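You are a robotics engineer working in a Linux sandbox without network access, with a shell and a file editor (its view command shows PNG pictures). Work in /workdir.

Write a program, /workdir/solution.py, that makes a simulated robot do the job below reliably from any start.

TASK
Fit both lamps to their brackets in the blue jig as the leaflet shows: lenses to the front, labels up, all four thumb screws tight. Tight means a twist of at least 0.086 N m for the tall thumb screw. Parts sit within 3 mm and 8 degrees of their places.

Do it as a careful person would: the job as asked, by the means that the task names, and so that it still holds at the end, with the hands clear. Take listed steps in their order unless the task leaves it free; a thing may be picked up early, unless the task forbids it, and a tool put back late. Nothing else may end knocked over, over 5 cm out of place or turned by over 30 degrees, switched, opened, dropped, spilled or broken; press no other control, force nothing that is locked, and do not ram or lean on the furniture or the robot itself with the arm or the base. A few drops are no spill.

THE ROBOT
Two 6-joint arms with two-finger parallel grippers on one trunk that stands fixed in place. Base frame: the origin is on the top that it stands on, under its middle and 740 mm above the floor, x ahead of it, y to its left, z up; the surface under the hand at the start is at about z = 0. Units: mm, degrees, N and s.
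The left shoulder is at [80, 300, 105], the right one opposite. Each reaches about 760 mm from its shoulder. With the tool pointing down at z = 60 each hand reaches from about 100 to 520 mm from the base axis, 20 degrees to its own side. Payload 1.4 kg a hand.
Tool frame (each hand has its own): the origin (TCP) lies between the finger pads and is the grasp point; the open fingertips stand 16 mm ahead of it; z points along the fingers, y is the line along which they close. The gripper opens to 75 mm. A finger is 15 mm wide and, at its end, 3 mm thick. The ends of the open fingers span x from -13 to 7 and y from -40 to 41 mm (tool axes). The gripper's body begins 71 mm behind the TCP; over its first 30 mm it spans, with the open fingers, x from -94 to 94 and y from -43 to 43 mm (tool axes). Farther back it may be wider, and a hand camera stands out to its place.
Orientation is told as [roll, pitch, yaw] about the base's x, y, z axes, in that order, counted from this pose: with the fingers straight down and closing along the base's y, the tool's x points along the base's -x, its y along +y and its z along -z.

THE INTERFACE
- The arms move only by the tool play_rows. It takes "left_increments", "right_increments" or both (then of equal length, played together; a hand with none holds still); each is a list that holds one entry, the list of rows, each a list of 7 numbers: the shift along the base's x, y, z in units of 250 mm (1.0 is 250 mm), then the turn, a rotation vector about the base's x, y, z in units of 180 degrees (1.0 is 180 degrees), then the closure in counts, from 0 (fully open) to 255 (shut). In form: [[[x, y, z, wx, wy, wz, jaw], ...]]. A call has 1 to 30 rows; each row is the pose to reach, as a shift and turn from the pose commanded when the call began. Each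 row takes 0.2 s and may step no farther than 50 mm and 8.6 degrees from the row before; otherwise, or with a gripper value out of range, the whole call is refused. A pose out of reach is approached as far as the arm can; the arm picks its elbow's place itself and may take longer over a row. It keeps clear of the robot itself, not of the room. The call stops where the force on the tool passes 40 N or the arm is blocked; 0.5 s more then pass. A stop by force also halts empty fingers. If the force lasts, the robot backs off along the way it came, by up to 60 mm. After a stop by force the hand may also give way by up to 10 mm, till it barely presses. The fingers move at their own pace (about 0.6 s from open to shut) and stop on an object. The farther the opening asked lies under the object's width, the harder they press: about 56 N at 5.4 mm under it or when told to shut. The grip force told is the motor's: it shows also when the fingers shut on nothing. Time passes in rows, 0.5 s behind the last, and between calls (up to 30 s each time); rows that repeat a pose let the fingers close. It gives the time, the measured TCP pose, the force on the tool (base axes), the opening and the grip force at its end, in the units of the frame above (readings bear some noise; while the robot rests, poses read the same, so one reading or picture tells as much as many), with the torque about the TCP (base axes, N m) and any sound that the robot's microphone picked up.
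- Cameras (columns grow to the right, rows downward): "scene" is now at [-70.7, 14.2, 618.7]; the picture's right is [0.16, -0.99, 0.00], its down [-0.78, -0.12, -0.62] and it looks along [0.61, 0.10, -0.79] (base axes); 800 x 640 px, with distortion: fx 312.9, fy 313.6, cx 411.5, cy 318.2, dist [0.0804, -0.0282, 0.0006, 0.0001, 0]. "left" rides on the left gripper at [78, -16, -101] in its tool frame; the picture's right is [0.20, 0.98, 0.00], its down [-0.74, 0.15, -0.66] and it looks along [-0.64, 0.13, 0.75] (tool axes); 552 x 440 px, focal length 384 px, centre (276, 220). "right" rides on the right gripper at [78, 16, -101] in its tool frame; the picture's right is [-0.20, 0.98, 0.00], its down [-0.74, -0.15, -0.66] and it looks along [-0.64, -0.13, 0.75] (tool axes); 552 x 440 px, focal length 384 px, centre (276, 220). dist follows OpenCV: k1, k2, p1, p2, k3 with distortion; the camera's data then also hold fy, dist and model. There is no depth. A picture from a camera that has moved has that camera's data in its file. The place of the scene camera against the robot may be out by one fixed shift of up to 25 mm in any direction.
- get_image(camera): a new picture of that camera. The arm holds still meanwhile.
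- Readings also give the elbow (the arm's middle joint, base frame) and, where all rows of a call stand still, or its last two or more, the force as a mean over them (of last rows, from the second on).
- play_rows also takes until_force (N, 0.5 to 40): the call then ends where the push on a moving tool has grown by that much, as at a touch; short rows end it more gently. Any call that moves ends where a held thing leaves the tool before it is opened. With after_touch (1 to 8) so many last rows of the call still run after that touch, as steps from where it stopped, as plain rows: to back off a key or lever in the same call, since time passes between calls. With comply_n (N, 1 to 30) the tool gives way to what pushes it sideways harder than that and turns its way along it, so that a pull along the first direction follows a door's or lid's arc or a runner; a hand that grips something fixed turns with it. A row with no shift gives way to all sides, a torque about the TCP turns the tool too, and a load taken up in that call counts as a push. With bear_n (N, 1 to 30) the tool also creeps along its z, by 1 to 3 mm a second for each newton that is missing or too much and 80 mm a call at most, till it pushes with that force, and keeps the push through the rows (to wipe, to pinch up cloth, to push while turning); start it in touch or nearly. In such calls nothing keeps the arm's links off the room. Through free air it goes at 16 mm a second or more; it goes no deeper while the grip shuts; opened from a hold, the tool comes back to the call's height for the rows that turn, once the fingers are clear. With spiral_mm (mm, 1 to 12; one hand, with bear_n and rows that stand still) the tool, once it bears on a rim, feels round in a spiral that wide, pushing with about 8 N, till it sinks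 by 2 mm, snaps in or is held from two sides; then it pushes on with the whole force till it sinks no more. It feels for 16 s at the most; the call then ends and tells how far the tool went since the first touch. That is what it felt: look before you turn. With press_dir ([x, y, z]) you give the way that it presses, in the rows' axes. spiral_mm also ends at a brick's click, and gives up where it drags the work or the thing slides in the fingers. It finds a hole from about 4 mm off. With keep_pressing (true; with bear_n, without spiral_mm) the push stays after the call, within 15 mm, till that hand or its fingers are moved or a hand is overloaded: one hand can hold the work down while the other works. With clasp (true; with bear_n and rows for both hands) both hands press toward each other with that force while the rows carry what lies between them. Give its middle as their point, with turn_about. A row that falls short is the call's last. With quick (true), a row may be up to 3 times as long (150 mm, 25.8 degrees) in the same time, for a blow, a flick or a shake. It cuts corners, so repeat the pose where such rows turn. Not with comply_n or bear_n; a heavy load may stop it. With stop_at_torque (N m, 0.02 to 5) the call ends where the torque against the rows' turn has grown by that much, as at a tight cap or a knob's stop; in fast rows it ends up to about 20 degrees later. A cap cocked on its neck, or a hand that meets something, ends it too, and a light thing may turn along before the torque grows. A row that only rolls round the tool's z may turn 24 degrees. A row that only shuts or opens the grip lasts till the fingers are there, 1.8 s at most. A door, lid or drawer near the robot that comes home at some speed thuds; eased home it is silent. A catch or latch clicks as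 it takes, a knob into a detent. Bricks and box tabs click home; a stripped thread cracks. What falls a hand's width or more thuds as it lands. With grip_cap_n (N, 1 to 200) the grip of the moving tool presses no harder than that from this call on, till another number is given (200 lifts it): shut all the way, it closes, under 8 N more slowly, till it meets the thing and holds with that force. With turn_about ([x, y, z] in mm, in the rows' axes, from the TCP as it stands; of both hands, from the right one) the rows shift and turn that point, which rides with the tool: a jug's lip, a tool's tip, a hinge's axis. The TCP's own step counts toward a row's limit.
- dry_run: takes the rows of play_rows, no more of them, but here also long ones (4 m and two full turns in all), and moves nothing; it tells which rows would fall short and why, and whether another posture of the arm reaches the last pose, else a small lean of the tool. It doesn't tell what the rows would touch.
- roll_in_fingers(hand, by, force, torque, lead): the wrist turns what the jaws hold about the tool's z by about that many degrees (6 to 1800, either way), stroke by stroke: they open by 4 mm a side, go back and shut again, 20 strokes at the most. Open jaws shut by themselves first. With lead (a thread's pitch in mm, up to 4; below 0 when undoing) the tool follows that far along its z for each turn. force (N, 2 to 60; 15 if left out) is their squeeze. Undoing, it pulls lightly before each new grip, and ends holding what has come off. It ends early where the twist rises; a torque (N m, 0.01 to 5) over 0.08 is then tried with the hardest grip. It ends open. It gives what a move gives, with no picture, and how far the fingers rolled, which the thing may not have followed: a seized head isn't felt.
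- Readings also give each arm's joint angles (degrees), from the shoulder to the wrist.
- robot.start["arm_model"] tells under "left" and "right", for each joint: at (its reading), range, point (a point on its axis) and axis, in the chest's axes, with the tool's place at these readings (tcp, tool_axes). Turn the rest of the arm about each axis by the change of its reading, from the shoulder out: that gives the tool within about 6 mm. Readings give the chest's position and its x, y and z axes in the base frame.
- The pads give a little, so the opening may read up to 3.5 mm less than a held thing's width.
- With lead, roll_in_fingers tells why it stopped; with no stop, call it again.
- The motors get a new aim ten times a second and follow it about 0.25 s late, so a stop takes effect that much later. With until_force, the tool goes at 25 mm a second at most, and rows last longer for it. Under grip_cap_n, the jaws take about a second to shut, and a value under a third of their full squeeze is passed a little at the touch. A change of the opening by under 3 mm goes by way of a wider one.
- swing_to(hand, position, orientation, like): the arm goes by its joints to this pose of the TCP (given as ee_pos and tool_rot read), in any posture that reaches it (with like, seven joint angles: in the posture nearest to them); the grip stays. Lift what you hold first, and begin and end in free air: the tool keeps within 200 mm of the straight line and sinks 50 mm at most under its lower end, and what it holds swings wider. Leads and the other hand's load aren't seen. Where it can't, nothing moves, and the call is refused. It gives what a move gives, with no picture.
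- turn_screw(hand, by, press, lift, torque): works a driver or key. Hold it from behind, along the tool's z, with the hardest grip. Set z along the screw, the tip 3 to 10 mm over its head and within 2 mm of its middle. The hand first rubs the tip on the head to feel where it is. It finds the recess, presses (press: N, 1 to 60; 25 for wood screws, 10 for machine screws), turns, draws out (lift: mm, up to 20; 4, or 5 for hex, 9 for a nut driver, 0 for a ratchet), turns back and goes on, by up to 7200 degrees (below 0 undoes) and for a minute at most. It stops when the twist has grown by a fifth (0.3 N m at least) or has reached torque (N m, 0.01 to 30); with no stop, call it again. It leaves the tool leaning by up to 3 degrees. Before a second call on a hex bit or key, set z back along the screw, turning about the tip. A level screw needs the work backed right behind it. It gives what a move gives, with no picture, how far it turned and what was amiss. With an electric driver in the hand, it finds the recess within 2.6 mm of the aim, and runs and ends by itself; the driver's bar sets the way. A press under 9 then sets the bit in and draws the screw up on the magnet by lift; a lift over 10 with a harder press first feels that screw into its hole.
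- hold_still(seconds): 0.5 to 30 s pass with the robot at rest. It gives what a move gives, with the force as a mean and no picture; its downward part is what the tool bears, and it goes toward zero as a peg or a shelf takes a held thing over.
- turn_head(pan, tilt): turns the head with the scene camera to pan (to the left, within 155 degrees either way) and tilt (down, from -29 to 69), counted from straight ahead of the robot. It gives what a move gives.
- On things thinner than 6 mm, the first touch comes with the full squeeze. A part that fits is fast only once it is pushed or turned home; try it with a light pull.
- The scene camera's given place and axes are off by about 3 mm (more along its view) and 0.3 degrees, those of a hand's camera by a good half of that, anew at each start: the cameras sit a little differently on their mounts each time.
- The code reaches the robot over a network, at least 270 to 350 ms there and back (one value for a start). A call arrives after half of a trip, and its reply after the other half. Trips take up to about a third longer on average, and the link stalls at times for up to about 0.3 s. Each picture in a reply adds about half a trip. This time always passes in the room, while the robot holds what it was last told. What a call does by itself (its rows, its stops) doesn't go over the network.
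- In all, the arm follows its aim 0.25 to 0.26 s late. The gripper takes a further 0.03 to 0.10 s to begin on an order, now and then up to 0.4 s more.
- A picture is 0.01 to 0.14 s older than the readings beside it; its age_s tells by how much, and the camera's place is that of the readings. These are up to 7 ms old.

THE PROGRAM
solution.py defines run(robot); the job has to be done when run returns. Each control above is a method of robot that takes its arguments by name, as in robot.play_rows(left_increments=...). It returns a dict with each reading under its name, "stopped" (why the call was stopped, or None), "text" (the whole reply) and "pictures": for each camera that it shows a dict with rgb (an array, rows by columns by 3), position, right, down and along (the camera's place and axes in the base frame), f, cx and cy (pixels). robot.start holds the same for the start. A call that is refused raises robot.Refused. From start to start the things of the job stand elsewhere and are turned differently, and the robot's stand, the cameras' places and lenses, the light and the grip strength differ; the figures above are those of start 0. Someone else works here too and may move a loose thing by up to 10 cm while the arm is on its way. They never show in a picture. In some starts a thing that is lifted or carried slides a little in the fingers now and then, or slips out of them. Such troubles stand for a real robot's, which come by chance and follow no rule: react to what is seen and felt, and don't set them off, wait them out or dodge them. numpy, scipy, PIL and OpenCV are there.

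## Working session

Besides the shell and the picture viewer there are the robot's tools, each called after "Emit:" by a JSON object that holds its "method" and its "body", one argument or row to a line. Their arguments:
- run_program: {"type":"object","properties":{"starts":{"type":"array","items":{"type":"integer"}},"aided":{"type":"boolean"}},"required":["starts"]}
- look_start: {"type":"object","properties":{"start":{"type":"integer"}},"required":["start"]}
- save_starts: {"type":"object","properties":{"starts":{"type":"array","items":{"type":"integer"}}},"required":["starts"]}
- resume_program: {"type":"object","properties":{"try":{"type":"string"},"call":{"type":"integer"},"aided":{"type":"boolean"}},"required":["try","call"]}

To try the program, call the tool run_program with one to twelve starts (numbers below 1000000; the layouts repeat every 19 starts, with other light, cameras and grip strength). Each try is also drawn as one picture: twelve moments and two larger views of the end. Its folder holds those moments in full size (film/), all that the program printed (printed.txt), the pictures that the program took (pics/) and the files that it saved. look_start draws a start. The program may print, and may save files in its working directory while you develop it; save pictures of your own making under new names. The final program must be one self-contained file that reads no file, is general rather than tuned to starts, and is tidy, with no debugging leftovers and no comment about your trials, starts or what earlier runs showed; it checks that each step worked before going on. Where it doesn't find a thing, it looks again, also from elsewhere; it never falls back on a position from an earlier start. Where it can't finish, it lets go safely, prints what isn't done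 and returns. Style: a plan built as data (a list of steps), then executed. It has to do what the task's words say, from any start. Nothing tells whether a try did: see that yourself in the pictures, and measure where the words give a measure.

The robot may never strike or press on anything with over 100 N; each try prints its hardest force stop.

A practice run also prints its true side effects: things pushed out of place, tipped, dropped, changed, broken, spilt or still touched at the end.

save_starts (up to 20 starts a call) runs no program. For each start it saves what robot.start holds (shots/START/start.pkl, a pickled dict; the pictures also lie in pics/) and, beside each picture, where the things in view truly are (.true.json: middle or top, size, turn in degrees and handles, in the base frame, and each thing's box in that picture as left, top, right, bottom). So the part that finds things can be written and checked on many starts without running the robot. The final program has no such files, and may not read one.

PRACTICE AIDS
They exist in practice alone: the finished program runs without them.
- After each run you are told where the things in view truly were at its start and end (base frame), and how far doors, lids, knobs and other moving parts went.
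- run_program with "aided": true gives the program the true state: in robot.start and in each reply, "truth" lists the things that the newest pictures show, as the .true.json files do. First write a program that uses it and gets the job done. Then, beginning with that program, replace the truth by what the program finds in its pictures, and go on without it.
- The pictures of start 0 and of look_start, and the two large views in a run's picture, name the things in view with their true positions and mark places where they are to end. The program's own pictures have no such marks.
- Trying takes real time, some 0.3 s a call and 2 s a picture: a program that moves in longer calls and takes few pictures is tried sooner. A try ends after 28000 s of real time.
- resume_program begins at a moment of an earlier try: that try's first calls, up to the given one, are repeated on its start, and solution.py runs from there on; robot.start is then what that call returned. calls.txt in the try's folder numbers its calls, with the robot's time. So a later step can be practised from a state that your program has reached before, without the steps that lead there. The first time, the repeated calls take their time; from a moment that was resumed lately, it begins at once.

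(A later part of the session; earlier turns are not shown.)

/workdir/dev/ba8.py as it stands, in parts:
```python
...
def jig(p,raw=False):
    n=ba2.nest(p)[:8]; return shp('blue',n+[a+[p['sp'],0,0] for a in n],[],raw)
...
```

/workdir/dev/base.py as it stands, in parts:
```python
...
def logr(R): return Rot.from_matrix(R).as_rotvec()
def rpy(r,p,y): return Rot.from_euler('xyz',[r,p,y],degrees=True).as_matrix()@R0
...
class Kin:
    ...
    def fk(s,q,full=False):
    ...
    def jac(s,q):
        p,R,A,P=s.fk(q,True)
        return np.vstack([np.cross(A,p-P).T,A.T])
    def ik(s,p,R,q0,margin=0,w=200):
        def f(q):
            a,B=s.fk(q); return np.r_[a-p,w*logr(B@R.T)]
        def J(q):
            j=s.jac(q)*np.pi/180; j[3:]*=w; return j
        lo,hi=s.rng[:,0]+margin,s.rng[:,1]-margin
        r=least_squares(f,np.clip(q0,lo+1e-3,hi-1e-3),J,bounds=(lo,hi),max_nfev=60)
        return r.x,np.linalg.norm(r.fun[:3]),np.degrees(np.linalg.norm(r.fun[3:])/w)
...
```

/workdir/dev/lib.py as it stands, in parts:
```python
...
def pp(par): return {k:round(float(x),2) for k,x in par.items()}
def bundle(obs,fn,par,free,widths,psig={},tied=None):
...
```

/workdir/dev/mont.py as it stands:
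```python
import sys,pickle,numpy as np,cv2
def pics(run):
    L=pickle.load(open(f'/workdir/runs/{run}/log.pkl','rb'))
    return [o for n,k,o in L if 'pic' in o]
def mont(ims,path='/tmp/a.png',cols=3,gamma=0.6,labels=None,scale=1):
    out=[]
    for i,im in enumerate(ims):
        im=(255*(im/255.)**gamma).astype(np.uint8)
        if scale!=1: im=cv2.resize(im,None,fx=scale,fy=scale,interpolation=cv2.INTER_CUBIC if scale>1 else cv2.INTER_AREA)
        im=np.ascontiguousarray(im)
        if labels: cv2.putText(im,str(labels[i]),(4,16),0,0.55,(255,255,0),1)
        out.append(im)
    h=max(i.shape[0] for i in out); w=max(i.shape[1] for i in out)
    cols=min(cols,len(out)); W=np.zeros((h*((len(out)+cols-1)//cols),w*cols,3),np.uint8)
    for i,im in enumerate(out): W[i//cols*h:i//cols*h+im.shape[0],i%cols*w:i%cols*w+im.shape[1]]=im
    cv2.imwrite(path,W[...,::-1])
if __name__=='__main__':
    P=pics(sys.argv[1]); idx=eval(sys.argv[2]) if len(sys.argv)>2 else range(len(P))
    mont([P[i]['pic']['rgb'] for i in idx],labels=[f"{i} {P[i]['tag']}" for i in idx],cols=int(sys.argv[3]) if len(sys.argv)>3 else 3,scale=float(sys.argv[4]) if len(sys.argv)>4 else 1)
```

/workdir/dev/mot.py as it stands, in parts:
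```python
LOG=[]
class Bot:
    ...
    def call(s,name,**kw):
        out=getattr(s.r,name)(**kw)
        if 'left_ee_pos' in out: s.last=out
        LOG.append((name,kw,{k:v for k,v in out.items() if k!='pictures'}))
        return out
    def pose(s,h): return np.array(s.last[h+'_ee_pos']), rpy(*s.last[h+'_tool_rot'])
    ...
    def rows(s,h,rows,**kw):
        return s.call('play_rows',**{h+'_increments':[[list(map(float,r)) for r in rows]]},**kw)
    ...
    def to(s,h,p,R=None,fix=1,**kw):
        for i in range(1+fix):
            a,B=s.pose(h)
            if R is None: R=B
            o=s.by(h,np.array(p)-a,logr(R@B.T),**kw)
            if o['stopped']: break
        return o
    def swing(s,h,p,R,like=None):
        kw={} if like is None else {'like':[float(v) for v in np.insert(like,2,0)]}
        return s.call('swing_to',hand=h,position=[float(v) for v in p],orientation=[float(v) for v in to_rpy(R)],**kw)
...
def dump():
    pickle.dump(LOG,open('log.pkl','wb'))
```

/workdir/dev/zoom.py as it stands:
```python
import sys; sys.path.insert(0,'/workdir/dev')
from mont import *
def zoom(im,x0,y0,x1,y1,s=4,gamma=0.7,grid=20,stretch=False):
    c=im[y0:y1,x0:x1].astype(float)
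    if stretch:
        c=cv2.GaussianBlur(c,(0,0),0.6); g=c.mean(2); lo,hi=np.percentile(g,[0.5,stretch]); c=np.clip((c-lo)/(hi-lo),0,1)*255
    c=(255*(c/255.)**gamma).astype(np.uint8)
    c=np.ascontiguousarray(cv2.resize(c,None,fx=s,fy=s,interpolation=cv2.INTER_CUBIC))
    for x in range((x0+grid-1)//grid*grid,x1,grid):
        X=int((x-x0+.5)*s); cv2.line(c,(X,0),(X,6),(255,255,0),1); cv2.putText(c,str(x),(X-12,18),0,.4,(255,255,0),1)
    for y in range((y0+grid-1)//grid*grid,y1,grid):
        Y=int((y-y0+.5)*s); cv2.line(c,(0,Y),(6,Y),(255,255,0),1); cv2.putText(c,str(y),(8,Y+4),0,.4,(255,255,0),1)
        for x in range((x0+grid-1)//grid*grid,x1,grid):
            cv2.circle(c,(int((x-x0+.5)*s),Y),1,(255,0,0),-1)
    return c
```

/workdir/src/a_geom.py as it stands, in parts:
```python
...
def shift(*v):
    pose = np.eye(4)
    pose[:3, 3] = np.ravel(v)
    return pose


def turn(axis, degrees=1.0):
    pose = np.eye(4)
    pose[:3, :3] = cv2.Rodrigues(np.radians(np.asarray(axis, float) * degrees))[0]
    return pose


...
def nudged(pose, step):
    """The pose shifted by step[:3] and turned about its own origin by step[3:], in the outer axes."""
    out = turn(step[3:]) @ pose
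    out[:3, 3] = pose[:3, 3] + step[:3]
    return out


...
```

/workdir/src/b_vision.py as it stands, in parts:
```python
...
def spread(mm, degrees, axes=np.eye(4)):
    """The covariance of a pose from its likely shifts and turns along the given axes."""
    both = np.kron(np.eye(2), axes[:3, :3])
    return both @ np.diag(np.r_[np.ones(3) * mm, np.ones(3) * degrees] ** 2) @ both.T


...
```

View /tmp/a.png

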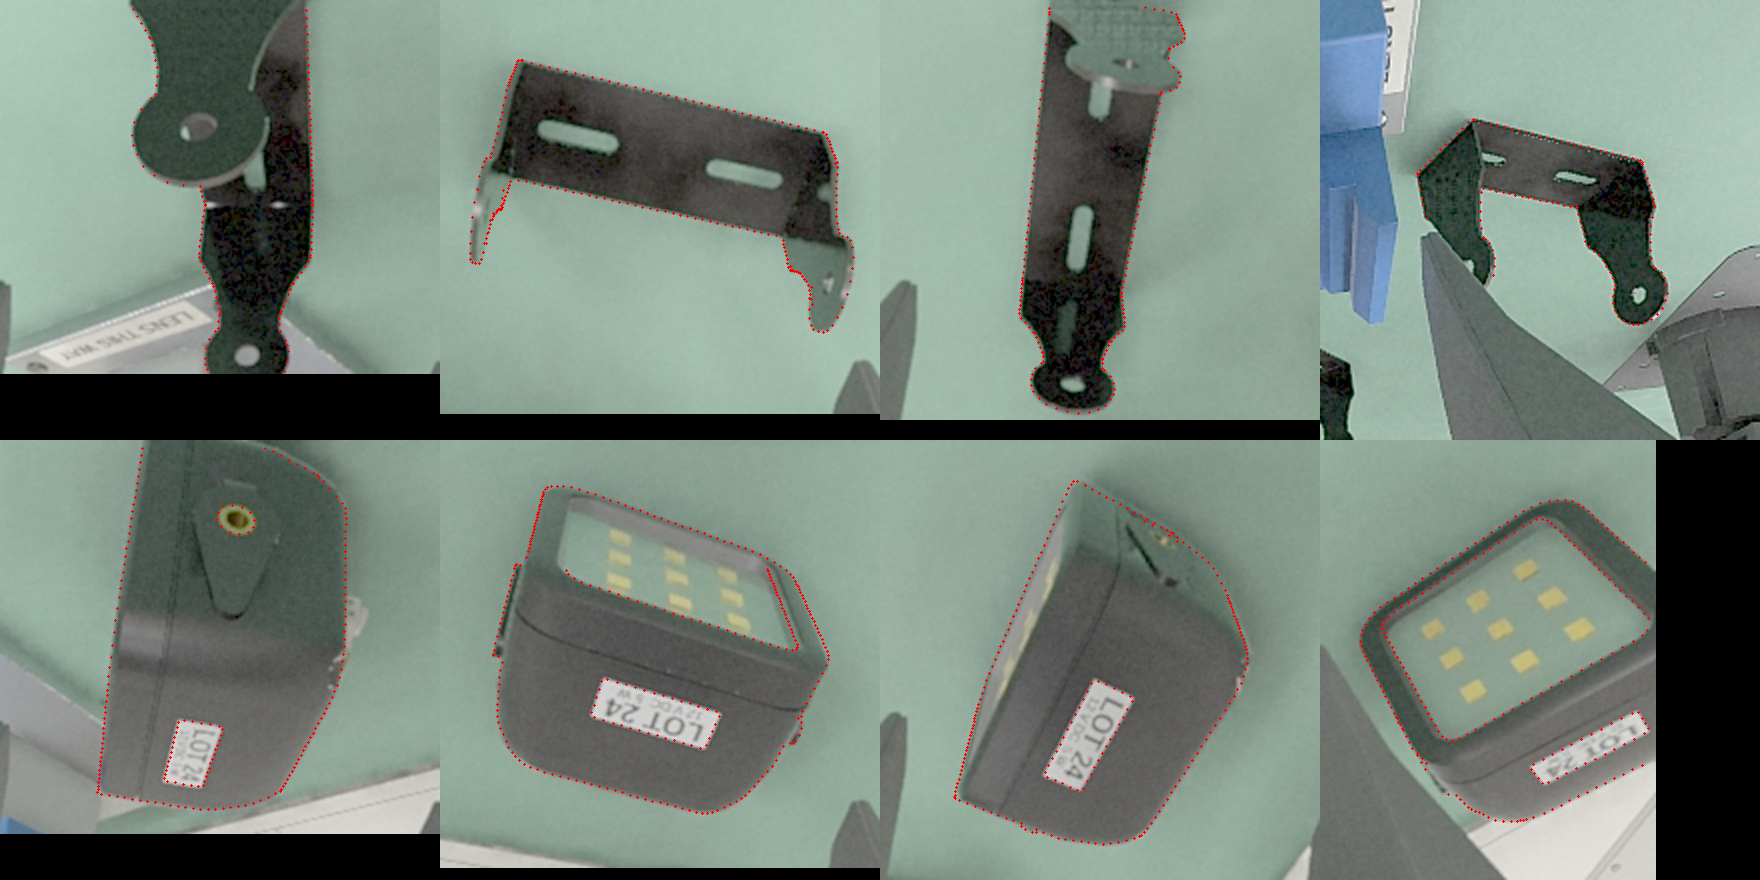

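```bash
cd /workdir/dev
cat > e4.py <<'E'
B=np.array([.37,1.25,1.0,1.0,1.0,.7]); SG=np.array([1,1,-1,1,1,1])
def run(robot):
    b=Bot(robot); rng=np.random.default_rng(0); h='right'; k=b.kin[h]
    try:
        for p,R in (([300,-100,150],rpy(0,-20,45)),([440,-80,150],rpy(60,0,0))):
            b.to(h,[330,-200,190],rpy(0,-15,0),fix=0)
            b.swing(h,p,R); C=[np.array(p,float),R]
            q0,e,a=k.ik(C[0],R,b.q(h))
            def now(): return k.ik(*b.pose(h),b.q(h))[0]
            def play(Q):
                T=[k.fk(q) for q in Q]
                b.rows(h,[np.r_[(a-C[0])/250,logr(r@C[1].T)/np.pi,0] for a,r in T]); C[:]=T[-1]
            for trial in range(6):
              for mode in ('sign','dith','dith2','pulse'):
                goal=q0+rng.uniform(-2.5,2.5,6); q=now(); c=goal+B*np.sign(goal-q)
                play([q+(c-q)*f for f in (.33,.66,1,1)]); errs=[now()-goal]; bias=np.zeros(6); gain=np.ones(6)*.8
                for it in range(4):
                    q=now(); d=goal-q
                    if mode=='sign':
                        c=np.where(abs(d)>.1,goal+np.sign(d)*B*gain,q); play([c,c])
                        gain=gain+.2*(abs(now()-q)<.3*abs(d))
                    elif mode=='pulse':
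                        c=np.where(abs(d)>.08,goal+np.sign(d)*B*(gain+.4),q); play([q,c,q,q])
                        gain=gain+.25*(abs(now()-q)<.3*abs(d))
                    else:
                        if it: bias+=d*.8
                        A=np.linspace(1.9,.7,16) *(-1)**np.arange(16) if mode=='dith' else np.repeat(np.linspace(1.5,.6,10)*(-1)**np.arange(10),2)
                        play([goal+bias]+[goal+bias+a*B*SG for a in A]+[goal+bias])
                    errs.append(now()-goal)
                b.call('hold_still',seconds=3); errs.append(now()-goal)
                LOG[-1][2].update(mode=mode,errs=np.array(errs),J=k.jac(goal))
    finally:
        dump()
E
cat base.py mot.py e4.py > ../solution.py
```

```text
(no output)
```

Emit:
{"method": "run_program", "body": {
  "starts": [6]
}}

```text
start 6: the program ran to its end; ended at 873 s after 292 calls; force stops 0; side effects: none; picture: runs/005_start6/film.png
truly, at the start (base frame, mm): steel lamp bracket middle [204.0, 114.0, 28.0], turned -30.0 degrees; taped spot lamp middle [398.0, 157.0, 33.0], turned -49.0 degrees; steel lamp bracket middle [295.0, 261.0, 28.0], turned -60.0 degrees; taped spot lamp middle [433.0, 304.0, 33.0], turned -97.0 degrees; tall thumb screw middle [204.0, -250.0, 17.0], turned -74.0 degrees; tall thumb screw middle [190.0, -202.0, 17.0], turned -74.0 degrees; tall thumb screw middle [177.0, -154.0, 17.0], turned -74.0 degrees; tall thumb screw middle [380.0, -156.0, 9.0], turned -161.0 degrees; leaflet middle [616.0, 135.0, 133.0], turned -92.0 degrees; screw holder middle [183.0, -178.0, 8.0], turned -74.0 degrees
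truly, at the end (base frame, mm): steel lamp bracket middle [204.0, 114.0, 28.0], turned -30.0 degrees; taped spot lamp middle [398.0, 157.0, 33.0], turned -49.0 degrees; steel lamp bracket middle [295.0, 261.0, 28.0], turned -60.0 degrees; taped spot lamp middle [433.0, 304.0, 33.0], turned -97.0 degrees; tall thumb screw middle [204.0, -250.0, 17.0], turned -74.0 degrees; tall thumb screw middle [190.0, -202.0, 17.0], turned -74.0 degrees; tall thumb screw middle [177.0, -154.0, 17.0], turned -74.0 degrees; tall thumb screw middle [380.0, -156.0, 9.0], turned -161.0 degrees; leaflet middle [616.0, 135.0, 133.0], turned -92.0 degrees; screw holder middle [183.0, -178.0, 8.0], turned -74.0 degrees
```

```bash
cd /workdir; cat > /tmp/f.py <<'E'
import sys; sys.path.insert(0,'/workdir/dev')
from base import *
L=pickle.load(open('runs/005_start6/log.pkl','rb'))
for m in ('sign','pulse','dith','dith2'):
    D=[o for n,k,o in L if o.get('mode')==m]; E=np.array([o['errs'] for o in D])
    P=np.array([np.linalg.norm(np.radians(o['errs'])@o['J'][:3].T,axis=1) for o in D])
    print(m,'pos median',np.median(P,0),'max',P.max(0),'best-of median',np.median(P[:,:5].min(1)))
    print('  joint rms first',np.sqrt((E[:,0]**2).mean(0)),'second',np.sqrt((E[:,1]**2).mean(0)),'mean',E[:,1].mean(0),'last',np.sqrt((E[:,4]**2).mean(0)),'creep',np.sqrt(((E[:,5]-E[:,4])**2).mean(0)))
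E
python3 /tmp/f.py
```

```text
sign pos median [2.61 1.71 1.46 1.25 1.53 1.23] max [4.23 3.12 5.34 2.96 3.81 3.89] best-of median 0.926523251800522
  joint rms first [0.16 0.23 0.36 0.37 0.29 0.38] second [0.13 0.18 0.3  0.23 0.15 0.11] mean [-0.04  0.04  0.13  0.04  0.01 -0.05] last [0.12 0.12 0.32 0.25 0.11 0.13] creep [0.04 0.07 0.18 0.12 0.05 0.07]
pulse pos median [3.05 2.82 2.53 2.03 2.04 2.06] max [4.67 4.99 4.74 4.63 4.06 4.24] best-of median 1.724956539353829
  joint rms first [0.17 0.29 0.32 0.26 0.28 0.24] second [0.19 0.23 0.26 0.19 0.23 0.22] mean [-0.1   0.17  0.14  0.1   0.12 -0.02] last [0.23 0.16 0.14 0.17 0.15 0.12] creep [0.01 0.03 0.05 0.05 0.01 0.04]
dith pos median [2.73 2.51 1.75 0.78 0.8  0.86] max [5.15 4.89 4.34 2.31 1.64 1.3 ] best-of median 0.5597725100440948
  joint rms first [0.17 0.38 0.42 0.24 0.31 0.2 ] second [0.11 0.37 0.25 0.2  0.16 0.12] mean [-0.08  0.3   0.13  0.11  0.12 -0.04] last [0.06 0.08 0.12 0.14 0.08 0.08] creep [0.02 0.03 0.06 0.06 0.01 0.02]
dith2 pos median [3.44 2.5  1.24 0.93 1.21 1.13] max [4.56 4.89 2.92 1.6  1.94 2.02] best-of median 0.8729347131523513
  joint rms first [0.13 0.36 0.36 0.32 0.27 0.17] second [0.12 0.21 0.33 0.17 0.1  0.15] mean [-0.02  0.16  0.3  -0.01  0.05 -0.1 ] last [0.08 0.12 0.22 0.2  0.1  0.13] creep [0.01 0.04 0.07 0.06 0.01 0.05]
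```

```bash
cd /workdir/dev
cat > ba9.py <<'E'
from ba8 import *
obs=[]
for v in V:
    if v.tag[2]!='jig' and v.tag[2][:4]!='nest': continue
    G=inv(v.pose)@JP@shift(68,0,0); c=shift(-68,0,0)
    D=spread(3,1.); G=inv(v.pose)@JP; f=Fit(v,JIG,G,D,8)
    obs.append(dict(view=v,pose=f.pose,guess=G,doubt=D,s0=f.share))
jp=bundle(obs,jig,jp,[k for k in jp if k[0] not in 'gq' and k!='w'],[1.2,1,.8,.8,.7,.7,.7]); print(pp(jp)); print([round(float(o['share']),2) for o in obs])
JIG=jig(jp); D=[]
for o in obs:
    v=o['view']; f=Fit(v,JIG,o['pose'],spread(10,5),1.5); h=v.hand
    q=K[h].ik(np.array(v.st[h+'_ee_pos']),base.rpy(*v.st[h+'_tool_rot']),np.array(v.st[h+'_joint angles'])[K[h].IDX])[0]
    D.append((v.tag,h,q,f.pose,f.information,v.M,f.share))
pickle.dump((jp,D),open('/tmp/ba9.pkl','wb'))
E
cat > ba10.py <<'E'
from lib import *
import base
jp,D=pickle.load(open('/tmp/ba9.pkl','rb')); D=[d for d in D if d[-1]>.8]
s0=pickle.load(open('../shots/6/start.pkl','rb')); K={h:base.Kin(s0,h) for h in SIDE}
def T4(R,t): T=np.eye(4); T[:3,:3]=R; T[:3,3]=t; return T
def grav(k,q):
    p,R,A,Pt=k.fk(q,True)
    c=[(1,1.4,(Pt[1]+Pt[2])/2),(2,1.0,(Pt[2]+Pt[3])/2),(3,.45,(Pt[3]+Pt[4])/2),(4,.4,Pt[5]),(5,.7,p+R@[-44,0,-90])]
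    return np.array([sum(m*9.81e-3*np.cross(x-Pt[j],[0,0,-1])@A[j] for l,m,x in c if l>=j) for j in range(6)])
G=[grav(K[d[1]],d[2])-[0,8.5,5.4,0,0,0] for d in D]
blocks=dict(off=(6,1.5),base=(3,3),tilt=(2,.3),grav=(6,.5),slope=(6,.5),mt=(3,1),mr=(3,.3),sin=(12,.3))
def res(x,use,out=False):
    r=[];P={}; i=5; pr=[]
    for h in SIDE:
        for b,(n,s) in blocks.items():
            P[h,b]=x[i:i+n]*s if b in use else np.zeros(n); i+=n*(b in use)
    for (tag,h,q,T,I,M,_),g in zip(D,G):
        dq=P[h,'off']+P[h,'grav']*g+P[h,'slope']*(q-[30,20,80,60,80,0])/57+P[h,'sin'][:6]*np.sin(np.radians(2*q))+P[h,'sin'][6:]*np.cos(np.radians(2*q))
        p,R=K[h].fk(q+dq); tool=turn([*P[h,'tilt'],0])@T4(R,p); tool[:3,3]+=P[h,'base']
        tool=tool@nudged(np.eye(4),np.r_[P[h,'mt'],P[h,'mr']])
        T=T.copy(); T[:3,3]*=x[4]; seen=shift(x[:3])@turn(Z,x[3])@inv(T)@M
        e=gap(seen,tool); r.append(e if out else e*[1,1,1,4,4,4])
    return (np.array(r),P) if out else np.r_[np.ravel(r),x[5:]*.5,(x[2]-60)*3]
for use in ('off','off base','off base grav','off base grav mt mr','off base grav slope','off base grav sin'):
    use=use.split(); n=5+2*sum(blocks[b][0] for b in use)
    r=least_squares(res,np.r_[300,16,60,0,1,np.zeros(n-5)],args=(use,),loss='soft_l1',max_nfev=12); e,P=res(r.x,use,True)
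    print(use,r.x[:4],'scale %.4f sp %.2f'%(r.x[4],r.x[4]*jp['sp']),'rms',e.std(0))
    if len(use) in(3,5): print({k:v.round(2).tolist() for k,v in P.items() if k[1] in use})
E
time python3 ba9.py; time python3 ba10.py
```

```text
sd {'xf': 0.01, 'xb': 0.02, 't': 0.01, 'sx': 0.01, 'si': 0.01, 'sh': 0.01, 'sj': 0.01, 'sk': 0.02, 'fx1': 0.02, 'fw': 0.01, 'fh': 0.01, 'fx2': 0.02, 'fh2': 0.1, 'fx3': 0.02, 'fh3': 0.04, 'fx4': 0.02, 'fh4': 0.05, 'bx0': 0.02, 'bx1': 0.02, 'bh0': 0.02, 'bh1': 0.02, 'bx2': 0.02, 'bh2': 0.27, 'px1': 0.03, 'pi': 0.01, 'ph0': 0.02, 'ph1': 0.02, 'sp': 0.03}
{'xf': -28.08, 'xb': 33.78, 'w': 45.02, 't': 9.02, 'sx': 11.93, 'si': 41.52, 'sh': 8.25, 'sj': 38.7, 'sk': 4.14, 'fx1': -24.34, 'fw': 22.04, 'fh': 21.72, 'fx2': -21.3, 'fh2': 14.35, 'fx3': -19.61, 'fh3': 12.33, 'fx4': -14.87, 'fh4': 5.26, 'bx0': 16.36, 'bx1': 27.5, 'bh0': 14.65, 'bh1': 16.0, 'bx2': 15.25, 'bh2': 10.3, 'px1': 33.52, 'pi': 14.13, 'ph0': 25.04, 'ph1': 29.13, 'qx0': -21.65, 'qx1': 25.31, 'qw': 23.59, 'qh': -53.01, 'gx0': -54.42, 'gx1': 195.21, 'gw': 54.91, 'gt': 0.21, 'sp': 136.28}
[0.99, 0.96, 0.96, 0.97, 0.91, 0.99, 0.96, 0.97, 0.93, 0.96, 0.98, 0.92, 0.98, 0.98, 0.98, 0.97, 0.96, 0.95, 0.97, 0.96, 0.96, 0.9, 0.94, 0.88, 0.98, 0.95, 0.92, 0.92, 0.95, 0.95, 0.96, 0.97, 0.99, 0.97, 0.98, 0.99, 0.99, 0.98, 0.98, 0.98, 0.98, 0.95, 0.98, 0.98, 0.96, 0.97, 0.97, 0.93, 0.96, 0.96, 0.96, 0.97, 0.95, 0.95, 0.96, 0.94]
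['off'] [299.96  16.57  59.97  -0.88] scale 0.9955 sp 135.66 rms [0.94 0.83 1.24 0.21 0.18 0.22]
['off', 'base'] [299.89  16.83  60.01  -0.77] scale 0.9937 sp 135.42 rms [0.93 0.84 1.23 0.2  0.17 0.21]
['off', 'base', 'grav'] [300.03  16.24  60.03  -0.75] scale 0.9935 sp 135.40 rms [0.89 0.85 1.   0.17 0.18 0.21]
{('left', 'off'): [1.25, -0.09, 0.1, -1.03, 2.15, 0.91], ('left', 'base'): [-0.53, -2.5, -1.31], ('left', 'grav'): [0.0, -0.0, -0.05, 0.43, 0.09, 0.0], ('right', 'off'): [-0.38, 0.32, 0.73, 0.47, 1.2, -1.33], ('right', 'base'): [0.33, 0.64, -0.56], ('right', 'grav'): [0.0, -0.05, -0.55, 0.58, -0.44, -0.0]}
['off', 'base', 'grav', 'mt', 'mr'] [299.99  16.24  60.02  -0.73] scale 0.9960 sp 135.73 rms [0.89 0.88 0.8  0.18 0.15 0.21]
{('left', 'off'): [1.24, -0.03, 0.09, -1.1, 2.05, 0.91], ('left', 'base'): [-0.39, -1.75, -0.73], ('left', 'grav'): [0.0, 0.0, 0.03, 0.32, 0.09, 0.0], ('left', 'mt'): [0.49, -0.5, -0.06], ('left', 'mr'): [-0.15, 0.06, -0.0], ('right', 'off'): [-0.42, 0.29, 0.74, 0.38, 1.11, -1.26], ('right', 'base'): [0.44, -0.13, -0.35], ('right', 'grav'): [-0.0, -0.04, -0.4, 0.44, -0.44, -0.0], ('right', 'mt'): [0.43, 0.71, -0.06], ('right', 'mr'): [0.14, 0.18, -0.1]}
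['off', 'base', 'grav', 'slope'] [299.53  18.5   60.    -0.66] scale 0.9895 sp 134.84 rms [0.87 0.91 0.77 0.17 0.18 0.2 ]
['off', 'base', 'grav', 'sin'] [299.94  16.48  60.    -0.73] scale 0.9905 sp 134.98 rms [0.83 0.87 0.83 0.17 0.17 0.18]
real	0m10.261s
user	0m11.235s
sys	0m0.626s

real	0m20.946s
user	0m23.663s
sys	0m0.042s
```

```bash
cd /workdir; ls; ls src dev runs
```

```text
dev
pics
runs
shots
solution.py
src
start0
dev:
ba1.py
ba10.py
ba2.py
ba3.py
ba4.py
ba5.py
ba6.py
ba7.py
ba8.py
ba9.py
base.py
e1.py
e2.py
e3.py
e4.py
lib.py
mont.py
mot.py
vis.py
zoom.py

runs:
002_start6
003_start6
004_start0
004_start6
005_start6

src:
a_geom.py
b_vision.py
```

```bash
cd /workdir; cat src/a_geom.py src/b_vision.py
```

```text
"""Fit two lamps to their brackets in the blue jig and tighten the four thumb screws.

Units are mm, degrees and N. A pose is a 4 x 4 matrix. The hands' readings are off by degrees, so every grasp
and every placing is aimed by fitting solid models of the parts to the hand cameras' pictures.
"""
import cv2
import numpy as np
from scipy.optimize import least_squares
from scipy.spatial import ConvexHull
from scipy.spatial.transform import Rotation

# ---------------------------------------------------------------- poses

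X, Y, Z = np.eye(3)
inv = np.linalg.inv
norm = np.linalg.norm
DOWN = np.diag([-1.0, 1.0, -1.0, 1.0])
SIDE = {"left": 1, "right": -1}


def unit(v):
    return v / np.maximum(norm(v, axis=-1, keepdims=True), 1e-12)


def shift(*v):
    pose = np.eye(4)
    pose[:3, 3] = np.ravel(v)
    return pose


def turn(axis, degrees=1.0):
    pose = np.eye(4)
    pose[:3, :3] = cv2.Rodrigues(np.radians(np.asarray(axis, float) * degrees))[0]
    return pose


def turn_of(pose):
    """The rotation vector of a pose, in degrees."""
    return Rotation.from_matrix(pose[:3, :3]).as_rotvec(degrees=True)


def apply(pose, points):
    return np.asarray(points, float) @ pose[:3, :3].T + pose[:3, 3]


def nudged(pose, step):
    """The pose shifted by step[:3] and turned about its own origin by step[3:], in the outer axes."""
    out = turn(step[3:]) @ pose
    out[:3, 3] = pose[:3, 3] + step[:3]
    return out


def gap(pose, origin):
    """The step that nudges origin into pose."""
    return np.r_[pose[:3, 3] - origin[:3, 3], turn_of(pose @ inv(origin))]


def frame(position, x, y, z):
    u, _, vt = np.linalg.svd(np.column_stack([x, y, z]))
    pose = shift(position)
    pose[:3, :3] = u @ vt
    return pose


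def tool_pose(position, angles):
    """A pose from a position and the robot's roll, pitch and yaw."""
    return shift(position) @ turn(Z, angles[2]) @ turn(Y, angles[1]) @ turn(X, angles[0]) @ DOWN


def heading(pose):
    return np.degrees(np.arctan2(pose[1, 0], pose[0, 0]))


def lean(pose):
    return np.degrees(np.arccos(np.clip(pose[2, 2], -1, 1)))


# ---------------------------------------------------------------- fitting solid models to pictures

def box(x0, x1, y0, y1, z0, z1):
    return np.array([[x, y, z] for x in (x0, x1) for y in (y0, y1) for z in (z0, z1)], float)


def flat(outline, axis, at):
    return np.insert(np.array(outline, float), axis, at, 1)


def prism(outline, axis, low, high):
    return np.vstack([flat(outline, axis, low), flat(outline, axis, high)])


def circle(radius, corners=24):
    angle = np.arange(corners) * 2 * np.pi / corners
    return radius * np.column_stack([np.cos(angle), np.sin(angle)])


def oblong(a, b):
    return np.array([[a, b], [-a, b], [-a, -b], [a, -b]], float)


def rounded(a, b, radius):
    arc = circle(radius, 16)
    return np.vstack([np.roll(arc, -4 * k, 0)[:5] + corner for k, corner in enumerate(oblong(a - radius, b - radius))])


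def both_sides(*solids):
    return [solid * [1, side, 1] for side in (1, -1) for solid in solids]


class Shape:
    """Convex solids of one tone ("blue" or "dark"), and bright marks given as (outline, normal)."""

    def __init__(self, tone, solids, marks=()):
        self.tone, self.solids, self.planes = tone, solids, []
        self.corners = np.vstack(solids + [outline for outline, _ in marks])
        edges, first = [], 0
        for solid in solids:
            hull = ConvexHull(solid)
            normals = hull.equations[:, :3]
            self.planes.append(np.unique(hull.equations.round(5), axis=0))
            for i, (triangle, neighbours) in enumerate(zip(hull.simplices, hull.neighbors)):
                for k, j in enumerate(neighbours):
                    if j > i and normals[i] @ normals[j] < 0.9999:
                        edges.append(np.r_[np.delete(triangle, k) + first, 0, normals[i], normals[j]])
            first += len(solid)
        for outline, normal in marks:
            for i in range(len(outline)):
                inward = unit(outline.mean(0) - (outline[i] + outline[i - 1]) / 2)
                edges.append(np.r_[first + i, first + (i - 1) % len(outline), 1, normal, inward])
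            first += len(outline)
        edges = np.array(edges)
        self.ends, self.is_mark = edges[:, :2].astype(int), edges[:, 2] > 0
        self.face_a, self.face_b = edges[:, 3:6], edges[:, 6:]

    def hides(self, eye, points):
        """Which points lie behind one of the solids, seen from the eye."""
        ways, hidden = unit(eye - points), np.zeros(len(points), bool)
        for planes in self.planes:
            rate = ways @ planes[:, :3].T
            cut = -(points @ planes[:, :3].T + planes[:, 3] + 0.05) / np.where(np.abs(rate) < 1e-9, 1e-9, rate)
            enter = np.maximum(np.where(rate < 0, cut, -1e9).max(1), 0)
            leave = np.minimum(np.where(rate >= 0, cut, 1e9).min(1), norm(eye - points, axis=1))
            hidden |= leave - enter > 0.4
        return hidden

    def edge_points(self, eye, spacing):
        """Visible points on edges: edge numbers, places along them, and which of them lie on a solid's rim."""
        a, b = self.corners[self.ends.T]
        front_a, front_b = ((eye - a) * self.face_a).sum(1) > 0, ((eye - a) * self.face_b).sum(1) > 0
        rim = (front_a != front_b) & ~self.is_mark
        crease = front_a & ((self.face_a * self.face_b).sum(1) < 0.85) & (self.tone == "blue")
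        facing = (unit(eye - a) * self.face_a).sum(1) > 0.3
        chosen = np.flatnonzero(np.where(self.is_mark, facing, rim | crease))
        counts = np.maximum(1, np.round(norm(b - a, axis=1)[chosen] / spacing)).astype(int)
        edge = np.repeat(chosen, counts)
        along = np.concatenate([(np.arange(n) + 0.5) / n for n in counts])[:, None]
        seen = self.is_mark[edge] | ~self.hides(eye, a[edge] + along * (b - a)[edge])
        return edge[seen], along[seen], rim[edge[seen]]


class View:
    """A picture as a pinhole camera would take it, with the camera's reported pose."""

    def __init__(self, picture):
        self.rgb = picture["rgb"]
        self.pose = frame(picture["position"], picture["right"], picture["down"], picture["along"])
        self.focal = np.array([picture["f"], picture.get("fy", picture["f"])], float)
        self.centre = np.array([picture["cx"], picture["cy"]], float)
        if picture.get("dist") is not None:
            matrix = np.array([[self.focal[0], 0, self.centre[0]], [0, self.focal[1], self.centre[1]], [0, 0, 1]])
            self.rgb = cv2.undistort(self.rgb, matrix, np.array(picture["dist"], float))
        self.smooth = cv2.GaussianBlur(self.rgb.astype(np.float32), (0, 0), 0.8)
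        red, green, blue = np.moveaxis(self.smooth, 2, 0)
        self.blueness = (blue - (red + green) / 2) / (red + green + blue + 30)
        self.brightness = np.log(self.smooth.mean(2) + 25)
        self.blocked = np.zeros(self.rgb.shape[:2], bool)

    def pixels(self, points):
        return points[..., :2] / np.maximum(points[..., 2:], 1.0) * self.focal + self.centre

    def rays(self, pixels):
        pixels = np.asarray(pixels, float)
        return unit(np.concatenate([(pixels - self.centre) / self.focal, np.ones(pixels.shape[:-1] + (1,))], -1))

    def cover(self, solids, pose, grow=0):
        """The pixels covered by solids at this pose in the camera's frame."""
        mask = np.zeros(self.rgb.shape[:2], np.uint8)
        for solid in solids:
            points = apply(pose, solid)
            points = points[points[:, 2] > 10]
            if len(points) > 2:
                outline = cv2.convexHull((np.clip(self.pixels(points), -3000, 3000) * 8).astype(np.int32))
                cv2.fillConvexPoly(mask, outline, 1, shift=3)
        return (cv2.dilate(mask, np.ones((2 * grow + 1,) * 2, np.uint8)) if grow else mask) > 0


def sample(image, pixels):
    pixels = pixels.astype(np.float32)
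    return cv2.remap(image, pixels[..., 0], pixels[..., 1], cv2.INTER_LINEAR, borderMode=cv2.BORDER_REPLICATE)


class Edges:
    """A shape's edges as they should appear at a pose, and the picture's edges found across each of them."""

    def __init__(self, view, shape, pose, reach, others=()):
        eye = inv(pose)[:3, 3]
        edge, along, rim = shape.edge_points(eye, min(max(norm(eye), 100), 400) / 100)
        a, b = shape.corners[shape.ends[edge].T]
        points, mark = a + along * (b - a), shape.is_mark[edge]
        across = unit(np.cross(b - a, eye - points))
        bright_side = shape.face_b[edge] + shape.face_a[edge] * ~mark[:, None]
        across *= np.sign((across * bright_side).sum(1, keepdims=True))
        pixels = view.pixels(apply(pose, points))
        tangent = unit(view.pixels(apply(pose, points + 0.01 * unit(b - a))) - pixels)
        normal = tangent[:, ::-1] * [1, -1]
        normal *= np.sign(((view.pixels(apply(pose, points + 0.01 * across)) - pixels) * normal).sum(1, keepdims=True))
        size = np.array(view.rgb.shape[1::-1])
        inside = (apply(pose, points)[:, 2] > 10) & (pixels > 3).all(1) & (pixels < size - 4).all(1)
        at, beside = (np.clip(p, 0, size - 1).round().astype(int) for p in (pixels, pixels + 2.5 * normal))
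        outline = rim & ~view.cover(shape.solids, pose)[beside[:, 1], beside[:, 0]]
        use = inside & ~view.blocked[at[:, 1], at[:, 0]] & (outline | mark | (shape.tone == "blue"))
        for other, where in others:
            to_other = inv(where) @ pose
            use[use] = ~other.hides(apply(to_other, eye), apply(to_other, points[use] + across[use]))
            if other.tone == "dark" == shape.tone:
                use &= mark | ~view.cover(other.solids, where)[beside[:, 1], beside[:, 0]]
        self.view, self.edge, self.along = view, edge[use], along[use]
        self.points, self.pixels, self.normal = points[use], pixels[use], normal[use]
        self.signed = (outline | mark)[use]
        if use.any():
            self._search(shape.tone, reach)

    def _search(self, tone, reach):
        steps = np.arange(-np.ceil(reach) - 2, np.ceil(reach) + 2.1, 0.5)
        line = self.pixels[:, None] + self.normal[:, None] * steps[:, None]
        colour, level = sample(self.view.smooth, line), sample(self.view.brightness, line)
        slope = norm(colour[:, 2:] - colour[:, :-2], axis=2)
        before, here, after = slope[:, 1:-3], slope[:, 2:-2], slope[:, 3:-1]
        peak = (here >= before) & (here > after)
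        self.offsets = steps[3:-3] + 0.25 * peak * (before - after) / np.minimum(before - 2 * here + after, -1e-6)
        if tone == "blue":
            blue = sample(self.view.blueness, line)
            contrast = (blue[:, :-6] - blue[:, 6:]) / 0.12
            contrast = np.where(self.signed[:, None], contrast, here / 12 * (blue[:, 3:-3] > 0.12))
        else:
            contrast = (level[:, 6:] - level[:, :-6]) / 0.25
        self.strength = peak * np.clip(contrast, 0, 1) ** 2

    def match(self, pose, width):
        """Each point's distance from its edge in pixels, its weight, and the distance's slopes by a nudge."""
        points = apply(pose, self.points)
        moved = ((self.view.pixels(points) - self.pixels) * self.normal).sum(1)
        errors = moved[:, None] - self.offsets
        belief = self.strength * np.exp(-0.5 * (errors / width) ** 2)
        total = belief.sum(1)
        rate = self.normal * self.view.focal / points[:, 2:]
        rate = np.column_stack([rate, -(rate * points[:, :2]).sum(1) / points[:, 2]])
        slopes = np.column_stack([rate, np.radians(np.cross(points - pose[:3, 3], rate))])
        return (belief * errors).sum(1) / (total + 1e-9), total / (total + 0.15), slopes


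class Fit:
    """A shape's pose in the camera's frame, drawn from a guess onto the picture's edges.

    doubt is the guess's covariance; reach is how many pixels it may be off; others are (shape, pose) in the way.
    """

    def __init__(self, view, shape, guess, doubt, reach=8.0, others=()):
        self.pose, self.support, self.share, self.information = guess, 0.0, 0.0, np.zeros((6, 6))
        prior, width = inv(doubt), reach / 1.5
        for last in [False] * int(np.ceil(np.log(width / 0.8) / np.log(1.5)) + 1) + [True]:
            edges = Edges(view, shape, self.pose, 2.5 * width + 1, others)
            if len(edges.points) < 10:
                self.support = self.share = 0.0
                return
            for _ in range(5):
                errors, weights, slopes = edges.match(self.pose, width)
                trust = weights / (4 * width ** 2)
                self.information = slopes.T @ (slopes * trust[:, None])
                pull = slopes.T @ (errors * trust) + prior @ gap(self.pose, guess)
                self.pose = nudged(self.pose, -np.linalg.solve(self.information + prior, pull))
            if last:
                self.support = weights[edges.signed].sum() / 0.87
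                self.share = self.support / max(edges.signed.sum(), 1)
            width = max(width / 1.5, 0.8)


def spread(mm, degrees, axes=np.eye(4)):
    """The covariance of a pose from its likely shifts and turns along the given axes."""
    both = np.kron(np.eye(2), axes[:3, :3])
    return both @ np.diag(np.r_[np.ones(3) * mm, np.ones(3) * degrees] ** 2) @ both.T


def slide(view, shape, pose, likeness, reach):
    """Swing a pose about the camera till the shape covers what looks most like it."""
    mask = view.cover(shape.solids, pose)[::2, ::2]
    if not mask.any():
        return pose
    r = int(reach) // 2
    score = cv2.copyMakeBorder((likeness * ~view.blocked)[::2, ::2].astype(np.float32), r, r, r, r, cv2.BORDER_CONSTANT)
    score = cv2.matchTemplate(score, mask.astype(np.float32), cv2.TM_CCORR)
    move = (np.array(np.unravel_index(score.argmax(), score.shape))[::-1] - r) * 2
    middle = np.argwhere(mask).mean(0)[::-1] * 2
    return turn(np.degrees(np.cross(view.rays(middle), view.rays(middle + move)))) @ pose
```

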